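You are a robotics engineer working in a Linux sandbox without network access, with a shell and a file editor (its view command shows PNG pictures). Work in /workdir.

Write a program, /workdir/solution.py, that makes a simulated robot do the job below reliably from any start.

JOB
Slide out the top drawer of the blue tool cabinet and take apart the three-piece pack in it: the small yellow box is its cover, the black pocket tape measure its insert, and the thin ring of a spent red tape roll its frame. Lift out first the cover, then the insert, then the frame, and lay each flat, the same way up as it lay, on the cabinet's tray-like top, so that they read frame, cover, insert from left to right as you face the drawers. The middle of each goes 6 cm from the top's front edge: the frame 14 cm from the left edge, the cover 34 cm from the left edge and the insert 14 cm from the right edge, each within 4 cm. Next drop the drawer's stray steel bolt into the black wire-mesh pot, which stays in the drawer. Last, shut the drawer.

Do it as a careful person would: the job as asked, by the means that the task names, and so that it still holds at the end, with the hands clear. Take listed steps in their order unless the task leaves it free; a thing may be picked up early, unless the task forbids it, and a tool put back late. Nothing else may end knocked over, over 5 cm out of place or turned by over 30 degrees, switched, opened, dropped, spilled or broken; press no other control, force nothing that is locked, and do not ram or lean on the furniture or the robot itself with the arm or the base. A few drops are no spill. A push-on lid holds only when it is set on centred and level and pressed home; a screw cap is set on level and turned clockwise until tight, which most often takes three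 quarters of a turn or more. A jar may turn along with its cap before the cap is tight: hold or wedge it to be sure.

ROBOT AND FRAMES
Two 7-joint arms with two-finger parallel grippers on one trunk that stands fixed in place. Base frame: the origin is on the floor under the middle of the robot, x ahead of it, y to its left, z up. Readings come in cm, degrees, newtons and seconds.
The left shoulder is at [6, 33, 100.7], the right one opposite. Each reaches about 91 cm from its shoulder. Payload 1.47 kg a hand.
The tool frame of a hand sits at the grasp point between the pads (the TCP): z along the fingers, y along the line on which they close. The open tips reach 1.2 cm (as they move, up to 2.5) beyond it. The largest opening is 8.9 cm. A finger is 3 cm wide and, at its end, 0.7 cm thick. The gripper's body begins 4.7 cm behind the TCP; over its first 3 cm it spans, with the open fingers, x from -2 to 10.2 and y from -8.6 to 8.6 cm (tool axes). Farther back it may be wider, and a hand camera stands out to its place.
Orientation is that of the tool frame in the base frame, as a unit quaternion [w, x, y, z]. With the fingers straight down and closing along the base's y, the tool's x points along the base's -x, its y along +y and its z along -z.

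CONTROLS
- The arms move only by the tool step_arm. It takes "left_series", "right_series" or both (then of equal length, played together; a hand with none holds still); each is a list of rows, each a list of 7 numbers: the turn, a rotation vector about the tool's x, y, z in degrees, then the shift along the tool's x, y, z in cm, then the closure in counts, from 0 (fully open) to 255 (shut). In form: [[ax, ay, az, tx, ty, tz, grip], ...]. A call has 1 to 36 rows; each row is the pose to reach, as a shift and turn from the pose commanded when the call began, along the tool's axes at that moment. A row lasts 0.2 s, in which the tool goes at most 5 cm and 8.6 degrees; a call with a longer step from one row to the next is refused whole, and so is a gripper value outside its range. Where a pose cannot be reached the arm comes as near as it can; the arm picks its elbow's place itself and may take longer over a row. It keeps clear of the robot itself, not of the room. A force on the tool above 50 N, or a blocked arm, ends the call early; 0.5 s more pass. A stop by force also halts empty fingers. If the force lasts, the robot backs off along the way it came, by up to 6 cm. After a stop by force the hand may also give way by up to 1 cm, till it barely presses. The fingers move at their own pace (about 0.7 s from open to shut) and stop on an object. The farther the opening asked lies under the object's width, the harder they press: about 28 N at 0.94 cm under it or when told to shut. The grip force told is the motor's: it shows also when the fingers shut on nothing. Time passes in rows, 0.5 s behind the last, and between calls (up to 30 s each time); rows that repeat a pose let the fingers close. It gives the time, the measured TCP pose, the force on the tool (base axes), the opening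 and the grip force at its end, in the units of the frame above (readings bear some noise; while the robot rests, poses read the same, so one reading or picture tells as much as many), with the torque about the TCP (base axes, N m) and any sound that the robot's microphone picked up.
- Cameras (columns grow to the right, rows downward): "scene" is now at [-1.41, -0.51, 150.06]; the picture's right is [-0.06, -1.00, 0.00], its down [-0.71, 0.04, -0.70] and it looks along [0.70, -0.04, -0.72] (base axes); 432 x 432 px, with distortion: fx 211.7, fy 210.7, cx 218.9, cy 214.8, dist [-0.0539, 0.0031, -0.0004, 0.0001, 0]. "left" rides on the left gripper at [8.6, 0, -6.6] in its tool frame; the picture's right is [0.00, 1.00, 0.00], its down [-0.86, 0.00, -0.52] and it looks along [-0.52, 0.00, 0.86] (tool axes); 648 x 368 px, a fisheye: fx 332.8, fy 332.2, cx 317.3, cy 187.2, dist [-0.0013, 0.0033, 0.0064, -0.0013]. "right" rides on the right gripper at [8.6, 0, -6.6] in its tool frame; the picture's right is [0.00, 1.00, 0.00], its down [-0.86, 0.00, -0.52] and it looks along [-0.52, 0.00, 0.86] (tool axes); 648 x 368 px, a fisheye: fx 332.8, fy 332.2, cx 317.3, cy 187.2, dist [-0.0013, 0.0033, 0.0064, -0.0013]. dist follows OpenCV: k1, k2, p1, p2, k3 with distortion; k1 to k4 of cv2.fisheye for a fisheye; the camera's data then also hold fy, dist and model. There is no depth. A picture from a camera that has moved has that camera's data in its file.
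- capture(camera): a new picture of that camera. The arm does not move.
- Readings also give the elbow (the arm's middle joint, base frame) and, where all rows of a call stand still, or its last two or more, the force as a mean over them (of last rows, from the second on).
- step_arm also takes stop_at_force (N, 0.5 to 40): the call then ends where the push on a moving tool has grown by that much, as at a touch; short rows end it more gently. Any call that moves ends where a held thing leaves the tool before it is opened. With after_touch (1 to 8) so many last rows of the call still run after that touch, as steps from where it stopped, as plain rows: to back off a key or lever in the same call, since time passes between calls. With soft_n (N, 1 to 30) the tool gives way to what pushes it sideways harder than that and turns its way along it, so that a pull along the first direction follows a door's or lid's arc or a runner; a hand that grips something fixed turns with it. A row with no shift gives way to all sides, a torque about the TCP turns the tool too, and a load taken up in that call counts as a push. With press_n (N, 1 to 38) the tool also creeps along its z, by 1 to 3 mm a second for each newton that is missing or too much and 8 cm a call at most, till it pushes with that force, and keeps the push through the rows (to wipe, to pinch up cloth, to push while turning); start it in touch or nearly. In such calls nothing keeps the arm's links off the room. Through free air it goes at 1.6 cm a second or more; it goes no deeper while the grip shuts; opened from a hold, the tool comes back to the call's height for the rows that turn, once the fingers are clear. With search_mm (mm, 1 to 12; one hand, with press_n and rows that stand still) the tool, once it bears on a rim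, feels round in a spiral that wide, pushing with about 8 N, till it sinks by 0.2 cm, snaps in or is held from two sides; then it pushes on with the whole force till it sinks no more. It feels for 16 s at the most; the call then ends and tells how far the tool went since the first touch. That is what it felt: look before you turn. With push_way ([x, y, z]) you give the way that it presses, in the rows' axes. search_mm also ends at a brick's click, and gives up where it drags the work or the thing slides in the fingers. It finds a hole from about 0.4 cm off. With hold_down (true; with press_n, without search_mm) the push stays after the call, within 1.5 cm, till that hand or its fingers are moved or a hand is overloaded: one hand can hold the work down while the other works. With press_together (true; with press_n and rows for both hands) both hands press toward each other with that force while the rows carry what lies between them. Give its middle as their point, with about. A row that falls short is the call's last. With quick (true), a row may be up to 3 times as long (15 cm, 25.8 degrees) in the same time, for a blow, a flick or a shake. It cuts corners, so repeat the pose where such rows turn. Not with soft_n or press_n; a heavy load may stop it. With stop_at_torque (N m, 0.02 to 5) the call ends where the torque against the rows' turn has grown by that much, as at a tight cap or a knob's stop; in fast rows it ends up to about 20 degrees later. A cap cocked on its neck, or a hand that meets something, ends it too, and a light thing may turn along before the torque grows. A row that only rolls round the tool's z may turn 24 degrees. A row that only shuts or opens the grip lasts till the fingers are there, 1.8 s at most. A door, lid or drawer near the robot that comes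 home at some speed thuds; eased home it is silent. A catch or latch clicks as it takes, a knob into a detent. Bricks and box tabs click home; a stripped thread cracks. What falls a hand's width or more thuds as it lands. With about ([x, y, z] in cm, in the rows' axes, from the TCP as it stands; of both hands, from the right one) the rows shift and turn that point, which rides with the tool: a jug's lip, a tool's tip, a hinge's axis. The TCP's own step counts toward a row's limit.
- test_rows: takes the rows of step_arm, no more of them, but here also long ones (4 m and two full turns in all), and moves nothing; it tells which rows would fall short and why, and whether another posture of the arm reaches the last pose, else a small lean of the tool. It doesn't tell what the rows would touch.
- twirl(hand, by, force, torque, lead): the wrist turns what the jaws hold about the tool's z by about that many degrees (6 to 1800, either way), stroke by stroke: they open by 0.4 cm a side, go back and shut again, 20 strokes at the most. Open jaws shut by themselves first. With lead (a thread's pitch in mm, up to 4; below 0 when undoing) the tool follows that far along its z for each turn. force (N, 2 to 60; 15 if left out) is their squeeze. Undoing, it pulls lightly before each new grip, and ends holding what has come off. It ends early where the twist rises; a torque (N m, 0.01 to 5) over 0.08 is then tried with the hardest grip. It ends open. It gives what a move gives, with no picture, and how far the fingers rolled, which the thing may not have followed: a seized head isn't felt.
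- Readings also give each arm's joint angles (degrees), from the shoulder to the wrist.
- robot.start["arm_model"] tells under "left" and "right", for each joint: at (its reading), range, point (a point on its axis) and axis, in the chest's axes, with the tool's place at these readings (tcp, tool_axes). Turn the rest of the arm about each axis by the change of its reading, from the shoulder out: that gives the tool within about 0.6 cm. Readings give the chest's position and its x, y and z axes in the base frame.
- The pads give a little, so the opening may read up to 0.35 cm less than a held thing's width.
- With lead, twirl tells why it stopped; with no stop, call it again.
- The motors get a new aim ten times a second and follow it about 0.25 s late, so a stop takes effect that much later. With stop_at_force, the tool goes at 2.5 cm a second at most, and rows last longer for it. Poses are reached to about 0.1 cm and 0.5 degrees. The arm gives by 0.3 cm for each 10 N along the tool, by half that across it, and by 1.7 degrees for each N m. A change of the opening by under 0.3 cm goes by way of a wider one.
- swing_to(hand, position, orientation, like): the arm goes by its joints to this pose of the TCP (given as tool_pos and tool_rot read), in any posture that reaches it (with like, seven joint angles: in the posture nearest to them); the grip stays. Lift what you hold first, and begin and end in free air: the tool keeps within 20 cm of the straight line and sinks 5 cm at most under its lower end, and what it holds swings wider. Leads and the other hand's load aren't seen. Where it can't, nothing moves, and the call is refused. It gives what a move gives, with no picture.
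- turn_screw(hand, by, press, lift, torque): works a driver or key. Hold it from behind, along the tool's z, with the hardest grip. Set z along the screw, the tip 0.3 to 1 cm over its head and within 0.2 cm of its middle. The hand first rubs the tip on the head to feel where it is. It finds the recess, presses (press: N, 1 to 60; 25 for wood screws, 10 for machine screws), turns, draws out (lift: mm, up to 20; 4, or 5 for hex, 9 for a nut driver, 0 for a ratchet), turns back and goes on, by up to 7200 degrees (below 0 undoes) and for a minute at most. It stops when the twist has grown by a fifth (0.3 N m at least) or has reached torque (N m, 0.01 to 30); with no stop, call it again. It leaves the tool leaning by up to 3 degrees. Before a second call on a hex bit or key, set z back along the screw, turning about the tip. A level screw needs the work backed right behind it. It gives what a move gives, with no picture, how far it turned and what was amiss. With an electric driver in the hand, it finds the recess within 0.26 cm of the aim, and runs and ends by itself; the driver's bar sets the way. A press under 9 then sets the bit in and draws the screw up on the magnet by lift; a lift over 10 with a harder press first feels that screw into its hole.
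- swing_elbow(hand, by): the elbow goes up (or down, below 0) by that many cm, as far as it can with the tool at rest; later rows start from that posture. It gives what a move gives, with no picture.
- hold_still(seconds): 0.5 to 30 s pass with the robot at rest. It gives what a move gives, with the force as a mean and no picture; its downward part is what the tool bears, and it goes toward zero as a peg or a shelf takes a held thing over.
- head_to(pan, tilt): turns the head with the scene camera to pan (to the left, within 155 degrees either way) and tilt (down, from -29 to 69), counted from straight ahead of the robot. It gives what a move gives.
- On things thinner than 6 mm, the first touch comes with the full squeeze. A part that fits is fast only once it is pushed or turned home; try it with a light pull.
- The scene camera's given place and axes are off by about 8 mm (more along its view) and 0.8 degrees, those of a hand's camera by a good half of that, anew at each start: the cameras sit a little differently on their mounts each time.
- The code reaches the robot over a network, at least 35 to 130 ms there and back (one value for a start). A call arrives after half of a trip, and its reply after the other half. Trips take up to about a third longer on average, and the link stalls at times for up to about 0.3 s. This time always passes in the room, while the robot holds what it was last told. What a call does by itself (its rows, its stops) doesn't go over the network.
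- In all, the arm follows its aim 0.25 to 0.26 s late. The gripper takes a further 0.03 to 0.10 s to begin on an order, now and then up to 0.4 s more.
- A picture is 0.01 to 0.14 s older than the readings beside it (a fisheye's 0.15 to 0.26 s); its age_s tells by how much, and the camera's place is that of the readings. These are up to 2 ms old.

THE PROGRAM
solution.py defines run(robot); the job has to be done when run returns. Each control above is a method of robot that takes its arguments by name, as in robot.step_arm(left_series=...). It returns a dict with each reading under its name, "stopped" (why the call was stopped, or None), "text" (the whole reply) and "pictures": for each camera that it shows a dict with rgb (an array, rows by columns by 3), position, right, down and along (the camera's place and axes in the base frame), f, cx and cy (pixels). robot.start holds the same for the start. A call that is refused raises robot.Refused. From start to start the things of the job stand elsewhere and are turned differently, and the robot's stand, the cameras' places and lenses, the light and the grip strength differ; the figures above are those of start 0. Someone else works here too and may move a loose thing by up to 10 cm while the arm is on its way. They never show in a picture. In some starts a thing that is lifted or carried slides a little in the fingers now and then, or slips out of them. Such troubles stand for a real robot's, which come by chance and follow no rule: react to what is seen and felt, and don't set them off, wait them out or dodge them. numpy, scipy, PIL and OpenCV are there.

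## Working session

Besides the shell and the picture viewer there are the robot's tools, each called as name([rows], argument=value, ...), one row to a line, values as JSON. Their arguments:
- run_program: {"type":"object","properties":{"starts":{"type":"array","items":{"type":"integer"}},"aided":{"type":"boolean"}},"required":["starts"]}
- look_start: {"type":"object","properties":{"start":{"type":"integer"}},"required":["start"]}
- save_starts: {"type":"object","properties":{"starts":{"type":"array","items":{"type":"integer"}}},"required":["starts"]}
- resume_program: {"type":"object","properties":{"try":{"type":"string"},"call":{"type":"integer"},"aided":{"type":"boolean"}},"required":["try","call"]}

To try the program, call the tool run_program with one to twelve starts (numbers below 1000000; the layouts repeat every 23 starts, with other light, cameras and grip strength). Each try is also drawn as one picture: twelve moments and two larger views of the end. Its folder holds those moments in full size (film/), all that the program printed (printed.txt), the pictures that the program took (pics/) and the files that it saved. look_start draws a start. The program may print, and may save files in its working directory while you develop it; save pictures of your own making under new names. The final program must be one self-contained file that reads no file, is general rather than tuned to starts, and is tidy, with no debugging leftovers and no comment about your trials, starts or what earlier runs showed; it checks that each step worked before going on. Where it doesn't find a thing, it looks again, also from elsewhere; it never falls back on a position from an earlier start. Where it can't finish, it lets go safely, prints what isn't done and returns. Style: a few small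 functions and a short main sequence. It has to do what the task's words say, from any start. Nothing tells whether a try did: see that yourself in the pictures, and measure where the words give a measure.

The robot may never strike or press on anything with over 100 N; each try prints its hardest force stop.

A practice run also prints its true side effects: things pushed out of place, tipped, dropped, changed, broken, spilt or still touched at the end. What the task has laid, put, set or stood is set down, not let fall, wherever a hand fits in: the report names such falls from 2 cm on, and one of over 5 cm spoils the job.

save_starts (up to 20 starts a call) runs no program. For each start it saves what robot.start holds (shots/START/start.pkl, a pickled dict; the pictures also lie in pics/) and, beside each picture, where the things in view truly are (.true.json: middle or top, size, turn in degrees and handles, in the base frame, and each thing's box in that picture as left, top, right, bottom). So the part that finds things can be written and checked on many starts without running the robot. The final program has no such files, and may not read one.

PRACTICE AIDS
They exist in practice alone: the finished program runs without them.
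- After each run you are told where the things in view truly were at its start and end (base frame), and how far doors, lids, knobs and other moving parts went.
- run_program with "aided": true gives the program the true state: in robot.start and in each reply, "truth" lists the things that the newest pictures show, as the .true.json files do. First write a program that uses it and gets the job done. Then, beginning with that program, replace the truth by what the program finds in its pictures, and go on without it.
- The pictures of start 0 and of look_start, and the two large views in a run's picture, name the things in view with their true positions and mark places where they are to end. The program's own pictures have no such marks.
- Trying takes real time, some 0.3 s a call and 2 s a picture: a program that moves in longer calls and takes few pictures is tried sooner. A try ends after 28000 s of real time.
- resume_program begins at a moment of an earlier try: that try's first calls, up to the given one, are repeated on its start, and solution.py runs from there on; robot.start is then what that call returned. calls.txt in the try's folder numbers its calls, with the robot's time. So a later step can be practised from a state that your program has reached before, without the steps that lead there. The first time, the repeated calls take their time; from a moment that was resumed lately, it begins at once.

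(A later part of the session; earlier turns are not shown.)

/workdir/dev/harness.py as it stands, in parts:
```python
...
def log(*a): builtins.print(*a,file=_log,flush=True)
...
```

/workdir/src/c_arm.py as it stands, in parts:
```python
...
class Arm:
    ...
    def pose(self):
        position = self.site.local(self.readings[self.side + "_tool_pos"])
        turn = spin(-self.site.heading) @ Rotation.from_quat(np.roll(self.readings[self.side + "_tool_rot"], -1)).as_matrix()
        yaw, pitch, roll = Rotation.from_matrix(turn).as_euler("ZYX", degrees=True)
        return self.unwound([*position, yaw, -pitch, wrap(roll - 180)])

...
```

run_program(starts=[49,52,53,54,55,56,57,60,61,62,67,68], aided=true)

```text
start 49: the program ran to its end; ended at 300 s after 139 calls; force stops 0; side effects: none; picture: runs/018_start49/film.png
truly, at the start (base frame, cm): top tool cabinet drawer middle [81.2, 5.0, 85.2], slid to 0.0 (shut 0.0, open 37.5); tool cabinet top top [91.8, 5.0, 96.0], turned -90.0 degrees
truly, at the end (base frame, cm): top tool cabinet drawer middle [81.2, 5.0, 85.2], slid to -0.0 (shut 0.0, open 37.5); washer box middle [76.2, 4.9, 97.5], turned 179.0 degrees; tool cabinet top top [91.8, 5.0, 96.0], turned -90.0 degrees; pocket tape measure middle [74.4, -15.2, 97.3], turned 180.0 degrees; spent tape roll middle [76.3, 24.4, 97.0], turned 175.0 degrees; bolt middle [82.7, -17.0, 84.8], turned -21.0 degrees; pen pot middle [81.8, -16.0, 86.8], turned -96.0 degrees; second tool cabinet drawer middle [81.2, 5.0, 72.6], slid to 0.0 (shut 0.0, open 37.5); marker pen middle [82.9, 25.0, 82.8], turned 180.0 degrees
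truly, parts that move: top tool cabinet drawer slides from 0 (shut) to 375 (open) mm: 0 at the start, 0 to 375 on the way, -0 at the end; second tool cabinet drawer slides from 0 (shut) to 375 (open) mm: 0 at the start, 0 to 0 on the way, 0 at the end; third tool cabinet drawer slides from 0 (shut) to 375 (open) mm: 0 at the start, 0 to 0 on the way, 0 at the end
The job is done.

start 52: the program ran to its end; ended at 82 s after 45 calls; force stops 0; side effects: none; picture: runs/018_start52/film.png
truly, at the start (base frame, cm): top tool cabinet drawer middle [86.2, 0.0, 85.2], slid to 0.0 (shut 0.0, open 37.5); tool cabinet top top [96.8, 0.0, 96.0], turned -90.0 degrees
truly, at the end (base frame, cm): top tool cabinet drawer middle [48.7, 0.0, 85.2], slid to 37.5 (shut 0.0, open 37.5); washer box middle [50.5, 0.0, 86.0], turned 180.0 degrees; pocket tape measure middle [50.4, 0.0, 83.2], turned 180.0 degrees; spent tape roll middle [50.4, 0.0, 82.9], turned 180.0 degrees; bolt middle [71.8, -18.3, 82.8], turned -81.0 degrees; pen pot middle [62.2, 3.2, 86.8], turned 114.0 degrees; marker pen middle [50.4, 20.0, 82.8], turned 180.0 degrees
truly, parts that move: top tool cabinet drawer slides from 0 (shut) to 375 (open) mm: 0 at the start, 0 to 375 on the way, 375 at the end; second tool cabinet drawer slides from 0 (shut) to 375 (open) mm: 0 at the start, 0 to 0 on the way, 0 at the end; third tool cabinet drawer slides from 0 (shut) to 375 (open) mm: 0 at the start, 0 to 0 on the way, 0 at the end
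Setback: the hand finds no clear way
Setback: the hand finds no clear way
Setback: the hand finds no clear way
Setback: the hand finds no clear way
Setback: the hand finds no clear way
Setback: the hand finds no clear way
Setback: the hand finds no clear way
Setback: the hand finds no clear way
Not done: lay out the cover; lay out the insert; lay out the frame; drop the bolt into the pot; check on the insert; check on the cover; check on the frame; shu

start 53: the program ran to its end; ended at 374 s after 171 calls; force stops 0; side effects: none; picture: runs/018_start53/film.png
truly, at the start (base frame, cm): top tool cabinet drawer middle [81.2, 0.0, 85.2], slid to 0.0 (shut 0.0, open 37.5); tool cabinet top top [91.8, 0.0, 96.0], turned -90.0 degrees
truly, at the end (base frame, cm): top tool cabinet drawer middle [81.2, 0.0, 85.2], slid to -0.0 (shut 0.0, open 37.5); washer box middle [76.5, -0.2, 97.5], turned -164.0 degrees; tool cabinet top top [91.8, 0.0, 96.0], turned -90.0 degrees; pocket tape measure middle [74.7, -20.2, 97.3], turned 180.0 degrees; spent tape roll middle [76.0, 19.9, 97.0], turned -175.0 degrees; bolt middle [94.9, -25.2, 82.9], turned -173.0 degrees; pen pot middle [94.7, -26.0, 86.8], turned 30.0 degrees; marker pen middle [82.9, 20.0, 82.8], turned 180.0 degrees; second tool cabinet drawer middle [81.2, 0.0, 72.6], slid to 0.0 (shut 0.0, open 37.5)
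truly, parts that move: top tool cabinet drawer slides from 0 (shut) to 375 (open) mm: 0 at the start, 0 to 375 on the way, -0 at the end; second tool cabinet drawer slides from 0 (shut) to 375 (open) mm: 0 at the start, 0 to 0 on the way, 0 at the end; third tool cabinet drawer slides from 0 (shut) to 375 (open) mm: 0 at the start, 0 to 0 on the way, 0 at the end
Setback: the hand does not hold the bolt
The job is done.

start 54: the program ran to its end; ended at 312 s after 144 calls; force stops 0; side effects: none; picture: runs/018_start54/film.png
truly, at the start (base frame, cm): top tool cabinet drawer middle [76.2, 0.0, 85.2], slid to 0.0 (shut 0.0, open 37.5); tool cabinet top top [86.8, 0.0, 96.0], turned -90.0 degrees
truly, at the end (base frame, cm): top tool cabinet drawer middle [76.2, 0.0, 85.2], slid to -0.0 (shut 0.0, open 37.5); washer box middle [71.8, 0.4, 97.5], turned 165.0 degrees; tool cabinet top top [86.8, 0.0, 96.0], turned -90.0 degrees; pocket tape measure middle [69.8, -19.8, 97.3], turned -180.0 degrees; spent tape roll middle [71.1, 20.4, 97.0], turned -174.0 degrees; bolt middle [98.3, -24.9, 83.1], turned 173.0 degrees; pen pot middle [98.0, -25.4, 86.8], turned -83.0 degrees; marker pen middle [77.9, 20.0, 82.8], turned -180.0 degrees; second tool cabinet drawer middle [76.2, 0.0, 72.6], slid to 0.0 (shut 0.0, open 37.5)
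truly, parts that move: top tool cabinet drawer slides from 0 (shut) to 375 (open) mm: 0 at the start, 0 to 375 on the way, -0 at the end; second tool cabinet drawer slides from 0 (shut) to 375 (open) mm: 0 at the start, 0 to 0 on the way, 0 at the end; third tool cabinet drawer slides from 0 (shut) to 375 (open) mm: 0 at the start, 0 to 0 on the way, 0 at the end
The job is done.

start 55: the program ran to its end; ended at 451 s after 233 calls; force stops 0; side effects: none; picture: runs/018_start55/film.png
truly, at the start (base frame, cm): top tool cabinet drawer middle [76.2, 10.0, 85.2], slid to 0.0 (shut 0.0, open 37.5); tool cabinet top top [86.8, 10.0, 96.0], turned -90.0 degrees
truly, at the end (base frame, cm): top tool cabinet drawer middle [76.2, 10.0, 85.2], slid to -0.0 (shut 0.0, open 37.5); washer box middle [71.4, 9.4, 97.5], turned -180.0 degrees; tool cabinet top top [86.8, 10.0, 96.0], turned -90.0 degrees; pocket tape measure middle [70.2, -10.6, 97.3], turned -180.0 degrees; spent tape roll middle [71.3, 29.5, 97.0], turned -178.0 degrees; bolt middle [96.5, 3.8, 83.2], turned 8.0 degrees; pen pot middle [96.2, 3.2, 86.8], turned 100.0 degrees; second tool cabinet drawer middle [76.2, 10.0, 72.6], slid to 0.0 (shut 0.0, open 37.5); marker pen middle [77.9, 30.0, 82.8], turned 180.0 degrees
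truly, parts that move: top tool cabinet drawer slides from 0 (shut) to 375 (open) mm: 0 at the start, 0 to 375 on the way, -0 at the end; second tool cabinet drawer slides from 0 (shut) to 375 (open) mm: 0 at the start, 0 to 0 on the way, 0 at the end; third tool cabinet drawer slides from 0 (shut) to 375 (open) mm: 0 at the start, 0 to 0 on the way, 0 at the end; fourth tool cabinet drawer slides from 0 (shut) to 375 (open) mm: 0 at the start, 0 to 0 on the way, 0 at the end
Setback: the bolt is not in the pot
Setback: the hand does not hold the bolt
The job is done.

start 56: the program ran to its end; ended at 155 s after 82 calls; force stops 0; side effects: none; picture: runs/018_start56/film.png
truly, at the start (base frame, cm): top tool cabinet drawer middle [81.2, 5.0, 85.2], slid to 0.0 (shut 0.0, open 37.5); tool cabinet top top [91.8, 5.0, 96.0], turned -90.0 degrees
truly, at the end (base frame, cm): top tool cabinet drawer middle [43.7, 5.0, 85.2], slid to 37.5 (shut 0.0, open 37.5); washer box middle [75.8, 5.6, 97.5], turned -180.0 degrees; tool cabinet top top [91.8, 5.0, 96.0], turned -90.0 degrees; pocket tape measure middle [65.3, -8.0, 83.2], turned -169.0 degrees; spent tape roll middle [45.4, 5.0, 82.9], turned 180.0 degrees; bolt middle [42.3, -20.4, 82.8], turned 112.0 degrees; pen pot middle [62.2, -20.0, 86.8], turned 81.0 degrees; marker pen middle [45.4, 25.0, 82.8], turned 180.0 degrees
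truly, parts that move: top tool cabinet drawer slides from 0 (shut) to 375 (open) mm: 0 at the start, 0 to 375 on the way, 375 at the end; second tool cabinet drawer slides from 0 (shut) to 375 (open) mm: 0 at the start, 0 to 0 on the way, 0 at the end; third tool cabinet drawer slides from 0 (shut) to 375 (open) mm: 0 at the start, 0 to 0 on the way, 0 at the end
Setback: the right hand did not get through: stopped in row 17 (right hand): the held thing left the tool; the commanded pose is now the measured one
Setback: the hand finds no clear way
Setback: the hand finds no clear way
Setback: the hand finds no clear way
Setback: the hand finds no clear way
Setback: the hand finds no clear way
Setback: the hand finds no clear way
Setback: the hand finds no clear way
Not done: lay out the insert; lay out the frame; drop the bolt into the pot; check on the insert; check on the cover; check on the frame; shut the drawer

start 57: the program ran to its end; ended at 337 s after 157 calls; force stops 0; side effects: none; picture: runs/018_start57/film.png
truly, at the start (base frame, cm): top tool cabinet drawer middle [81.2, 5.0, 85.2], slid to 0.0 (shut 0.0, open 37.5); tool cabinet top top [91.8, 5.0, 96.0], turned -90.0 degrees
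truly, at the end (base frame, cm): top tool cabinet drawer middle [81.2, 5.0, 85.2], slid to -0.0 (shut 0.0, open 37.5); washer box middle [76.3, 4.7, 97.5], turned 179.0 degrees; tool cabinet top top [91.8, 5.0, 96.0], turned -90.0 degrees; pocket tape measure middle [74.8, -15.3, 97.3], turned -165.0 degrees; spent tape roll middle [76.4, 24.9, 97.0], turned -178.0 degrees; bolt middle [99.0, -20.2, 82.9], turned 139.0 degrees; pen pot middle [99.7, -19.8, 86.8], turned 124.0 degrees; second tool cabinet drawer middle [81.2, 5.0, 72.6], slid to 0.0 (shut 0.0, open 37.5); marker pen middle [82.9, 25.0, 82.8], turned 180.0 degrees
truly, parts that move: top tool cabinet drawer slides from 0 (shut) to 375 (open) mm: 0 at the start, 0 to 375 on the way, -0 at the end; second tool cabinet drawer slides from 0 (shut) to 375 (open) mm: 0 at the start, 0 to 0 on the way, 0 at the end; third tool cabinet drawer slides from 0 (shut) to 375 (open) mm: 0 at the start, 0 to 0 on the way, 0 at the end
Setback: the left hand did not get through: stopped in row 9 (left hand): the held thing left the tool; the commanded pose is now the measured one
The job is done.

start 60: the program ran to its end; ended at 339 s after 162 calls; force stops 0; side effects: none; picture: runs/018_start60/film.png
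truly, at the start (base frame, cm): top tool cabinet drawer middle [76.2, 5.0, 85.2], slid to 0.0 (shut 0.0, open 37.5); tool cabinet top top [86.8, 5.0, 96.0], turned -90.0 degrees
truly, at the end (base frame, cm): top tool cabinet drawer middle [76.2, 5.0, 85.2], slid to -0.0 (shut 0.0, open 37.5); washer box middle [72.1, 5.5, 97.5], turned 180.0 degrees; tool cabinet top top [86.8, 5.0, 96.0], turned -90.0 degrees; pocket tape measure middle [69.5, -14.5, 97.3], turned 180.0 degrees; spent tape roll middle [71.0, 25.2, 97.0], turned 176.0 degrees; bolt middle [98.8, 3.6, 83.0], turned -63.0 degrees; pen pot middle [99.7, 4.5, 86.8], turned 145.0 degrees; second tool cabinet drawer middle [76.2, 5.0, 72.6], slid to 0.0 (shut 0.0, open 37.5); marker pen middle [77.9, 25.0, 82.8], turned 180.0 degrees
truly, parts that move: top tool cabinet drawer slides from 0 (shut) to 375 (open) mm: 0 at the start, 0 to 375 on the way, -0 at the end; second tool cabinet drawer slides from 0 (shut) to 375 (open) mm: 0 at the start, 0 to 0 on the way, 0 at the end; third tool cabinet drawer slides from 0 (shut) to 375 (open) mm: 0 at the start, 0 to 0 on the way, 0 at the end
The job is done.

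start 61: the program ran to its end; ended at 377 s after 178 calls; force stops 0; side effects: none; picture: runs/018_start61/film.png
truly, at the start (base frame, cm): top tool cabinet drawer middle [81.2, 5.0, 85.2], slid to 0.0 (shut 0.0, open 37.5); tool cabinet top top [91.8, 5.0, 96.0], turned -90.0 degrees
truly, at the end (base frame, cm): top tool cabinet drawer middle [81.2, 5.0, 85.2], slid to -0.0 (shut 0.0, open 37.5); washer box middle [76.2, 4.9, 97.5], turned -180.0 degrees; tool cabinet top top [91.8, 5.0, 96.0], turned -90.0 degrees; pocket tape measure middle [74.8, -15.2, 97.3], turned -180.0 degrees; spent tape roll middle [76.5, 24.8, 97.0], turned 173.0 degrees; bolt middle [91.3, -12.2, 82.8], turned -14.0 degrees; pen pot middle [91.1, -11.3, 86.8], turned -7.0 degrees; second tool cabinet drawer middle [81.2, 5.0, 72.6], slid to 0.0 (shut 0.0, open 37.5); marker pen middle [82.9, 25.0, 82.8], turned 180.0 degrees
truly, parts that move: top tool cabinet drawer slides from 0 (shut) to 375 (open) mm: 0 at the start, 0 to 375 on the way, -0 at the end; second tool cabinet drawer slides from 0 (shut) to 375 (open) mm: 0 at the start, 0 to 0 on the way, 0 at the end; third tool cabinet drawer slides from 0 (shut) to 375 (open) mm: 0 at the start, 0 to 0 on the way, 0 at the end
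The job is done.

start 62: the program ran to its end; ended at 327 s after 159 calls; force stops 0; side effects: none; picture: runs/018_start62/film.png
truly, at the start (base frame, cm): top tool cabinet drawer middle [76.2, 5.0, 85.2], slid to 0.0 (shut 0.0, open 37.5); tool cabinet top top [86.8, 5.0, 96.0], turned -90.0 degrees
truly, at the end (base frame, cm): top tool cabinet drawer middle [76.2, 5.0, 85.2], slid to -0.0 (shut 0.0, open 37.5); washer box middle [70.4, 4.5, 97.5], turned 180.0 degrees; tool cabinet top top [86.8, 5.0, 96.0], turned -90.0 degrees; pocket tape measure middle [69.4, -15.5, 97.3], turned -179.0 degrees; spent tape roll middle [70.1, 24.5, 97.0], turned -166.0 degrees; bolt middle [94.1, -13.7, 82.9], turned 14.0 degrees; pen pot middle [94.0, -15.1, 86.8], turned 93.0 degrees; marker pen middle [77.9, 25.0, 82.8], turned 180.0 degrees; second tool cabinet drawer middle [76.2, 5.0, 72.6], slid to 0.0 (shut 0.0, open 37.5)
truly, parts that move: top tool cabinet drawer slides from 0 (shut) to 375 (open) mm: 0 at the start, 0 to 375 on the way, -0 at the end; second tool cabinet drawer slides from 0 (shut) to 375 (open) mm: 0 at the start, 0 to 0 on the way, 0 at the end; third tool cabinet drawer slides from 0 (shut) to 375 (open) mm: 0 at the start, 0 to 0 on the way, 0 at the end
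The job is done.

start 67: the program ran to its end; ended at 109 s after 60 calls; force stops 0; side effects: none; picture: runs/018_start67/film.png
truly, at the start (base frame, cm): top tool cabinet drawer middle [86.2, 0.0, 85.2], slid to 0.0 (shut 0.0, open 37.5); tool cabinet top top [96.8, 0.0, 96.0], turned -90.0 degrees
truly, at the end (base frame, cm): top tool cabinet drawer middle [48.7, 0.0, 85.2], slid to 37.49 (shut 0.0, open 37.5); washer box middle [73.3, 2.2, 83.4], turned -172.0 degrees; tool cabinet top top [96.8, 0.0, 96.0], turned -90.0 degrees; pocket tape measure middle [50.4, 0.1, 83.2], turned -180.0 degrees; spent tape roll middle [50.4, 0.0, 82.9], turned 180.0 degrees; bolt middle [40.4, 6.4, 82.8], turned 117.0 degrees; pen pot middle [70.3, -10.7, 86.8], turned -136.0 degrees; marker pen middle [50.4, 20.0, 82.8], turned 180.0 degrees; second tool cabinet drawer middle [86.2, 0.0, 72.6], slid to 0.0 (shut 0.0, open 37.5)
truly, parts that move: top tool cabinet drawer slides from 0 (shut) to 375 (open) mm: 0 at the start, 0 to 375 on the way, 374.9 at the end; second tool cabinet drawer slides from 0 (shut) to 375 (open) mm: 0 at the start, 0 to 0 on the way, 0 at the end; third tool cabinet drawer slides from 0 (shut) to 375 (open) mm: 0 at the start, 0 to 0 on the way, 0 at the end
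Setback: the left hand did not get through: stopped in row 16 (left hand): the held thing left the tool; the commanded pose is now the measured one
Setback: the hand finds no clear way
Setback: the hand finds no clear way
Setback: the hand finds no clear way
Setback: the hand finds no clear way
Setback: the hand finds no clear way
Setback: the hand finds no clear way
Setback: the hand finds no clear way
Not done: lay out the cover; lay out the insert; lay out the frame; drop the bolt into the pot; check on the insert; check on the cover; check on the frame; shu

start 68: the program ran to its end; ended at 326 s after 157 calls; force stops 0; side effects: none; picture: runs/018_start68/film.png
truly, at the start (base frame, cm): top tool cabinet drawer middle [81.2, 0.0, 85.2], slid to 0.0 (shut 0.0, open 37.5); tool cabinet top top [91.8, 0.0, 96.0], turned -90.0 degrees
truly, at the end (base frame, cm): top tool cabinet drawer middle [81.2, 0.0, 85.2], slid to -0.0 (shut 0.0, open 37.5); washer box middle [76.7, -0.3, 97.5], turned -165.0 degrees; tool cabinet top top [91.8, 0.0, 96.0], turned -90.0 degrees; pocket tape measure middle [74.6, -20.3, 97.3], turned -180.0 degrees; spent tape roll middle [76.3, 19.9, 97.0], turned -174.0 degrees; bolt middle [103.0, -11.7, 82.9], turned -23.0 degrees; pen pot middle [102.4, -13.0, 86.8], turned 39.0 degrees; marker pen middle [82.9, 20.0, 82.8], turned 180.0 degrees; second tool cabinet drawer middle [81.2, 0.0, 72.6], slid to 0.0 (shut 0.0, open 37.5)
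truly, parts that move: top tool cabinet drawer slides from 0 (shut) to 375 (open) mm: 0 at the start, 0 to 375 on the way, -0 at the end; second tool cabinet drawer slides from 0 (shut) to 375 (open) mm: 0 at the start, 0 to 0 on the way, 0 at the end; third tool cabinet drawer slides from 0 (shut) to 375 (open) mm: 0 at the start, 0 to 0 on the way, 0 at the end
The job is done.
```

```bash
cd /workdir; cat > dev/lg.sh <<'E'
#!/bin/sh
# lg.sh run pattern before after
grep -m${5:-1} -B${3:-8} -A${4:-2} "$2" /workdir/runs/$1/log.txt | grep -v "see marker" | sed 's/  */ /g; s/top\[[^]]*\]//; s/mar\[[^]]*\]//; s/; the commanded pose.*//; s/(1 is at the shoulder)//; s/err \[[^]]*\] F/F/' | cut -c1-${W:-190}
E
chmod +x dev/lg.sh; dev/lg.sh 018_start52 "no clear" 12 0; echo; dev/lg.sh 018_start56 "left the tool" 6 12; echo; dev/lg.sh 018_start67 "left the tool" 8 14; echo; dev/lg.sh 018_start57 "left the tool" 4 8
```

```text
16 t43.1 move right [-22.8 0.6 94.3 0. 0. 0. ] F [-0.9, -0.7, -0.6] gap 0.0 J [36 19 1 96 0 65 37] 6 
17 t49.4 move right [-35.5 0.6 94.3 0. 0. 0. ] F [0.9, -0.3, -0.3] gap 0.0 J [ 41 2 5 118 0 59 46] 12 stopped in row 22 (right hand): TOUCH
18 t50.8 move right [-33.4 0.7 94.9 -0.5 0.3 0.5] F [1.5, 0.7, 0.6] gap 0.0 J [ 40 4 5 116 0 60 45] 
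19 t52.9 move right [-33.3 0.7 103.5 -0.5 0.2 0.5] F [0.3, -0.1, 0.6] gap 0.0 J [ 40 1 5 105 0 74 45] 
20 t55.4 swing right [-45.9 -44.4 128. -0.1 20. 0. ] F [0.8, -0.8, 0.0] gap 0.0 J [-47 -43 2 104 16 104 -39] 
21 t58.3 swing left [-22. 0. 120. 0. 50. 0.] F [0.1, 0.0, 1.1] gap 8.88 J [ 10 -11 32 108 -36 48 60] 
23 t60.5 move left [-22.9 0. 112. 0. 28. 0. ] F [0.4, 0.0, 0.6] gap 8.88 J [ 11 -2 31 102 -21 60 50] 
24 VIEW 2 D 37.87 D37.5 cov[-23.3,-0.5,84.5,179.9,0.0]  fra[-23.4,-0.5,81.9,179.9,0.0] bol[-2.0,-18.8,81.9,-81.1,0.0] pot[-11.5,2.7,81.9,113.9,0.0] 
 see cover [-23.17 -0.3 84.5 0. ] 1.0 err [0.08 0.19 0. 0.14]
 see pot [-11.52 2.75 81.9 0. ] 0.96 err [0.02 0.07 0. 0. ]
 see bolt [ -2.07 -18.75 81.9 100. ] 0.69 err [-0.07 0.09 0. 1.14]
PRINT Setback: the hand finds no clear way

53 t116.7 move right [-23.4 -0.3 88.6 0. 15. 0. ] F [-0.3, 0.0, -0.2] gap 5.17 J [ 18 16 31 116 -29 43 67] 4 
54 t120.2 move right [-23.4 -0.3 85.8 0. 15. 0. ] F [0.5, 0.2, -0.3] gap 5.17 J [ 19 19 30 118 -32 40 70] 4 
55 t121.8 grip right 0.0 err F [0.4, -0.5, 2.8] gap 4.61 J [ 19 19 30 118 -32 40 70] 
56 t124.5 move right [-23.4 -0.3 93.8 0. 15. 0. ] F [-0.5, 0.5, -0.2] gap 4.61 J [ 17 11 32 113 -23 49 62] 
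57 t126.7 move right [-23.3 -0.4 103.5 -0. 14.7 -0. ] F [0.0, -0.4, 0.3] gap 4.61 J [ 17 7 33 102 -16 64 56] 
 SOUND heard thud
58 t130.6 move right [ 5.9 -20.1 103.5 15. 15. 0. ] F [0.4, -0.6, -0.2] gap 0.01 J [ 1 36 26 63 -17 69 11] stopped in row 17 (right hand): the held thing left the tool
PRINT Setback: the right hand did not get through: stopped in row 17 (right hand): the held thing left the tool
60 t134.2 move right [-27.2 -0.3 105.5 -0. 28. 0. ] F [0.2, 0.2, -0.2] gap 8.87 J [ 15 -6 39 115 -23 54 65] 
61 VIEW 7 D 37.76 D37.5 cov[7.2,0.0,96.0,179.7,0.0]  ins[-3.4,-13.5,81.9,-169.3,0.0] fra[-23.2,-0.4,81.9,179.7,0.0] bol[-26.5,-25.8,81.9,111.7,0.0] pot[-6.6,-25.5,81.9,80.7,0.0] 
 see insert None 0.26 err 
 see frame [-23.06 -0.25 81.9 0. ] 0.67 err [0.18 0.19 0. 0. ]
 see pot None 0.36 err 
 see bolt [-26.31 -25.75 81.9 294.2 ] 0.68 err [0.15 0.08 0. 2.48]
63 t136.9 move right [-22.8 0. 112. -0. 28. 0. ] F [-0.5, 0.1, 1.2] gap 8.87 J [ 14 0 38 99 -24 64 60] 
64 VIEW 8 D 37.76 D37.5 cov[7.2,0.0,96.0,179.7,0.0]  ins[-3.4,-13.5,81.9,-169.3,0.0] fra[-23.2,-0.4,81.9,179.7,0.0] bol[-26.5,-25.8,81.9,111.7,0.0] pot[-6.6,-25.5,81.9,80.7,0.0] 
 see insert [ -3.06 -13.1 81.9 200. ] 0.48 err [0.34 0.44 0. 9.28]
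 see frame [-23.01 -0.25 81.9 0. ] 0.66 err [0.23 0.19 0. 0. ]

 plan cost 43.0 room 0.3 open 8.8 [ 7.33 0.1 99.16 -15. 40. 0. ] 0.5 s
30 t68.3 move left [-23.4 -0.8 95.7 0. 40. 0. ] F [-0.5, -0.2, -0.3] gap 8.89 J [ 11 2 32 127 -57 32 87] 
31 t72.0 move left [-23.4 -0.8 90.5 0. 40. 0. ] F [0.3, 1.0, -0.1] gap 8.89 J [ 12 9 30 127 -71 32 99] 4 
32 t75.5 move left [-23.4 -0.8 87.7 0. 40. 0. ] F [-0.3, -0.3, -0.1] gap 8.89 J [ 13 13 29 127 -77 31 106] 4 
33 t77.7 grip left 0.0 err F [0.7, 0.9, 0.7] gap 6.0 J [ 13 13 29 127 -77 31 106] 
34 t80.7 move left [-23.4 -0.8 95.7 0. 40. 0. ] F [0.6, 0.8, -2.1] gap 6.0 J [ 11 2 31 127 -57 32 86] 
35 t82.7 move left [-23.3 -0.8 103.5 0.2 39.9 -0.3] F [-0.5, 0.0, -1.4] gap 6.0 J [ 12 -5 31 122 -40 38 70] 
 SOUND heard thud
36 t86.3 move left [ 7.3 0.1 103.5 -15. 40. 0. ] F [0.3, -0.6, -0.2] gap 0.01 J [ 9 43 27 64 -38 40 31] stopped in row 16 (left hand): the held thing left the tool
PRINT Setback: the left hand did not get through: stopped in row 16 (left hand): the held thing left the tool
38 t89.7 move left [-27. -0.8 105.5 -0. 28. 0. ] F [0.3, -0.4, -0.2] gap 8.88 J [ 12 -8 32 118 -20 49 55] 
39 VIEW 4 D 37.75 D37.5 cov[-0.4,1.6,81.9,-171.7,0.0]  ins[-23.2,-0.6,81.9,-179.7,0.0] fra[-23.2,-0.7,81.9,-179.7,0.0] bol[-33.3,5.6,81.9,117.3,0.0] pot[-3.3,-11.3,81.9,-135.7,0.0] 
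 see insert [-22.8 -0.6 81.9 178.6] 0.64 err [ 0.45 0.04 0. -1.68]
 see frame [-22.9 -0.6 81.9 0. ] 0.71 err [0.35 0.14 0. 0. ]
 see pot None 0.31 err 
 see bolt [-33.05 5.7 81.9 297.2 ] 0.78 err [ 0.23 0.09 0. -0.08]
41 t92.5 move left [-22.8 0. 112. -0. 28. 0. ] F [0.4, 0.5, 0.9] gap 8.88 J [ 11 -2 30 103 -20 60 49] 
42 VIEW 5 D 37.75 D37.5 cov[-0.4,1.6,81.9,-171.7,0.0]  ins[-23.2,-0.6,81.9,-179.7,0.0] fra[-23.2,-0.7,81.9,-179.7,0.0] bol[-33.3,5.6,81.9,117.3,0.0] pot[-3.3,-11.3,81.9,-135.7,0.0] 
 see cover [-1.8 1.5 84.5 8.6] 0.77 err [-1.44 -0.07 2.6 0.32]
 see insert [-22.75 -0.55 81.9 178.6 ] 0.63 err [ 0.5 0.09 0. -1.68]
 see frame [-22.8 -0.55 81.9 0. ] 0.73 err [0.45 0.19 0. 0. ]

74 t163.2 move left [-23.8 -4.1 93.2 0. 15. 0. ] F [-0.6, -0.3, -1.0] gap 3.53 J [ 26 2 16 124 -16 44 52] 
75 t166.8 move left [-23.8 -4.1 88. 0. 15. 0. ] F [0.3, -0.4, 0.5] gap 3.53 J [ 26 7 16 127 -20 36 58] 4 
76 t170.4 move left [-23.8 -4.1 85.2 0. 15. 0. ] F [0.2, -0.4, -0.1] gap 3.53 J [ 27 10 15 129 -24 32 60] 4 
77 t172.2 grip left 0.0 err F [0.3, 0.2, 0.2] gap 0.62 J [ 27 10 15 129 -24 32 60] 
78 t174.5 move left [-23.8 -4.1 93.2 0. 15. 0. ] F [-0.1, 0.9, 0.1] gap 0.01 J [ 26 4 16 125 -17 41 54] stopped in row 9 (left hand): the held thing left the tool
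PRINT Setback: the left hand did not get through: stopped in row 9 (left hand): the held thing left the tool
79 t176.9 move left [-23.7 -4.1 103.5 -0.1 15.2 -0.1] F [-0.6, -0.2, -0.7] gap 0.01 J [ 26 -3 17 113 -11 60 47] 
81 t178.9 move left [-27.6 -0.1 105.5 0. 28. 0. ] F [1.0, 0.7, 0.4] gap 8.9 J [ 26 -21 18 131 -16 50 51] 
82 VIEW 10 D 38.17 D37.5 cov[7.2,-0.1,96.0,179.3,0.0]  ins[5.8,-20.1,96.0,-164.7,0.0] fra[-23.3,-0.1,81.9,177.3,0.0] bol[-24.8,-10.8,81.9,-141.7,0.0] pot[-6.6,-24.6,81.9,125.3,0.0] 
 see frame [-23.02 -0.05 81.9 0. ] 0.55 err [0.28 0.04 0. 0. ]
 see pot None 0.3 err 
 see bolt [-24.57 -11. 81.9 38.6 ] 0.67 err [ 0.27 -0.2 0. 0.28]
```

```bash
cd /workdir; dev/lg.sh 018_start53 "not hold" 13 0; echo; dev/lg.sh 018_start55 "not in the pot" 26 0; echo ; dev/lg.sh 018_start55 "not hold" 12 0
```

```text
 see pot None 0.27 err 
 see bolt [-32.4 -22.2 81.9 110. ] 0.77 err [ 0.09 -0.18 0. 1.12]
 plan cost 97.0 room 0.99 open 6.5 [-31.37 -22.53 84.97 -25. -10. -8. ] 3.6 s
92 t206.1 move right [-29.7 -22.1 103.5 -25. -10. -8. ] F [-1.1, 0.0, -0.2] gap 8.91 J [ 10 -14 6 119 2 88 40] 
93 t208.9 move right [-29.7 -22.1 92.8 -25. -10. -8. ] F [-0.3, -0.1, 0.1] gap 8.91 J [ 10 -10 7 133 2 70 40] 
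94 VIEW 13 D 37.95 D37.5 cov[7.7,-0.0,96.0,-164.1,0.0]  ins[5.8,-20.0,96.0,179.9,0.0] fra[7.2,20.1,96.0,-175.1,0.0] bol[-32.5,-22.0,81.9,-71.1,0.0] pot[-12.0,-25.0,81.9,20.9,0.0] 
 see bolt [-32.55 -22.1 81.9 112.8 ] 0.77 err [-0.06 -0.08 0. 3.92]
 plan cost 97.0 room 1.03 open 6.5 [-31.5 -22.38 84.97 -22.2 -10. -8. ] 3.5 s
97 t214.3 move right [-29.8 -21.9 92.8 -22.2 -10. -8. ] F [0.3, -0.3, -0.3] gap 6.48 J [ 10 -10 7 133 2 70 38] 
98 t218.0 move right [-30.9 -22.2 87.7 -22.2 -10. -8. ] F [0.4, 0.1, 0.0] gap 6.48 J [ 10 -8 8 140 2 61 38] 4 
99 t221.7 move right [-31.5 -22.4 85. -22.2 -10. -8. ] F [-0.5, -0.8, -0.2] gap 6.48 J [ 10 -7 8 143 1 56 38] 4 
100 t223.7 grip right 0.0 err F [1.8, 1.2, 5.6] gap 0.0 J [ 10 -7 8 143 1 56 39] 
PRINT Setback: the hand does not hold the bolt

102 t225.9 move right [-26.6 -7.1 84.5 25.6 0. 0. ] F [0.5, -0.1, 0.7] gap 2.97 J [ 24 11 24 126 -6 44 26] 4 
103 t227.6 grip right 0.0 err F [0.0, -0.3, -0.6] gap 0.95 J [ 24 11 24 126 -6 44 26] 
104 t230.4 move right [-26.6 -7.1 92.5 25.6 0. 0. ] F [-0.3, -0.8, -0.5] gap 0.95 J [ 24 4 25 120 -2 57 24] 
105 t232.9 move right [-26.5 -7.2 103.5 25.2 -0.2 0.1] F [-1.0, -0.8, 0.2] gap 0.95 J [ 23 -1 24 107 0 74 22] 
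107 t236.4 move right [-10. -6.5 105.5 0. 28. 0. ] F [-1.1, -0.5, -0.2] gap 0.95 J [ 23 8 20 101 -28 52 56] 
108 VIEW 14 D 38.38 D37.5 cov[7.1,-0.0,96.0,179.7,0.0]  ins[5.8,-20.0,96.0,179.7,0.0] fra[7.1,20.1,96.0,-178.3,0.0] bol[-8.8,-6.4,102.0,178.7,28.0] pot[-5.4,-6.3,81.9,97.7,0.0] 
 see insert None 0.28 err 
 see pot [-5.28 -6.4 81.9 0. ] 0.76 err [ 0.11 -0.14 0. 0. ]
 see bolt [-21.58 -8. 81.9 184.2 ] 0.77 err [-12.79 -1.56 -20.1 5.5 ]
 plan cost 69.8 room 2.0 open 3.0 [-6.72 -7.23 97.24 30. 60. 0. ] 0.2 s
111 t241.8 move right [ -6.7 -7.2 103.5 30. 60. 0. ] F [0.9, 0.1, -0.2] gap 0.95 J [ 16 8 12 112 -121 -2 119] 
112 t246.0 move right [-6.7 -7.2 97.2 30. 60. 0. ] F [0.2, 0.0, -0.6] gap 0.95 J [ 7 14 25 113 -145 6 141] 4 
 SOUND heard thud
113 t247.7 grip right 3.0 err F [-0.5, -0.3, 0.2] gap 3.02 J [ 7 14 25 113 -145 6 141] 
114 t249.7 move right [ -6.8 -7.2 103.5 30.1 59.9 0. ] F [-0.2, -0.4, -0.2] gap 3.02 J [ 14 8 14 112 -121 -2 118] 
116 t253.7 move right [-10. -6.4 105.5 -0. 28. 0. ] F [0.1, 0.5, -0.3] gap 8.88 J [ 24 9 20 101 -28 53 56] 
117 VIEW 15 D 38.38 D37.5 cov[7.1,-0.0,96.0,179.7,0.0]  ins[5.8,-20.0,96.0,179.7,0.0] fra[7.1,20.1,96.0,-178.3,0.0] bol[-1.9,12.1,81.0,-93.3,119.0] pot[-5.4,-6.3,81.9,97.7,0.0] 
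 see insert None 0.24 err 
 see pot [-5.33 -6.45 81.9 0. ] 0.91 err [ 0.06 -0.19 0. 0. ]
 see bolt [-2.08 11.75 81.9 84.2 ] 0.69 err [-0.19 -0.37 0.9 -2.5 ]
119 t256.3 move right [-10. -6.5 105.5 0. 28. 0. ] F [-0.6, 0.1, 0.4] gap 8.88 J [ 24 9 20 100 -28 53 56] 
120 VIEW 16 D 38.38 D37.5 cov[7.1,-0.0,96.0,179.7,0.0]  ins[5.8,-20.0,96.0,179.7,0.0] fra[7.1,20.1,96.0,-178.3,0.0] bol[-1.9,12.1,81.0,-93.3,119.0] pot[-5.4,-6.3,81.9,97.7,0.0] 
122 t258.6 move right [-15. -6.5 105.5 -0. 38. 0. ] F [-0.1, 1.2, 0.2] gap 8.88 J [ 26 -2 21 116 -38 45 69] 
123 VIEW 17 D 38.38 D37.5 cov[7.1,-0.0,96.0,179.7,0.0]  ins[5.8,-20.0,96.0,179.7,0.0] fra[7.1,20.1,96.0,-178.3,0.0] bol[-1.9,12.1,81.0,-93.3,119.0] pot[-5.4,-6.3,81.9,97.7,0.0] 
PRINT Setback: the bolt is not in the pot

 see bolt [-2.08 11.95 81.9 82.8 ] 0.75 err [-0.19 -0.17 0.9 -3.9 ]
 short right hand would fall short: row 5, 6 (row 5: the arm is stretched; short by 1.1 cm and 36.0 degrees; another posture of the arm reaches the last pose)
 short right hand would fall short: row 5, 6 (row 5: the arm is stretched; short by 1.1 cm and 34.0 degrees; another posture of the arm reaches the last pose)
 short right hand would fall short: row 5, 6 (row 5: the arm is stretched; short by 0.4 cm and 15.0 degrees; another posture of the arm reaches the last pose)
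 short right hand would fall short: row 5, 6 (row 5: the arm is stretched; short by 1.0 cm and 33.0 degrees; another posture of the arm reaches the last pose)
 short right hand would fall short: row 5 (row 5: the arm is stretched; short by 0.5 cm and 17.0 degrees; another posture of the arm reaches the last pose)
 short right hand would fall short: row 5, 6 (row 5: the arm is stretched; short by 0.4 cm and 14.0 degrees; another posture of the arm reaches the last pose)
 plan cost 143.5 room 1.54 open 5.5 [ -3.43 11.05 85.3 52.8 40. -16. ] 2.0 s
153 t281.6 move right [ -8.2 8.4 91.2 52.8 40. -16. ] F [-0.8, -0.7, 0.2] gap 5.49 J [ 37 32 9 98 -57 17 46] 
154 t285.4 move right [ -5.1 10.1 87.4 52.8 40. -16. ] F [1.5, 0.2, -0.7] gap 5.49 J [ 38 41 6 89 -59 15 47] 4 
155 t289.0 move right [ -3.4 11.1 85.3 52.8 40. -16. ] F [0.3, -0.5, 0.4] gap 5.49 J [ 39 47 6 83 -59 15 47] 4 
156 t290.9 grip right 0.0 err F [0.2, -0.4, 4.4] gap 0.0 J [ 39 46 6 83 -59 15 47] 
PRINT Setback: the hand does not hold the bolt
```

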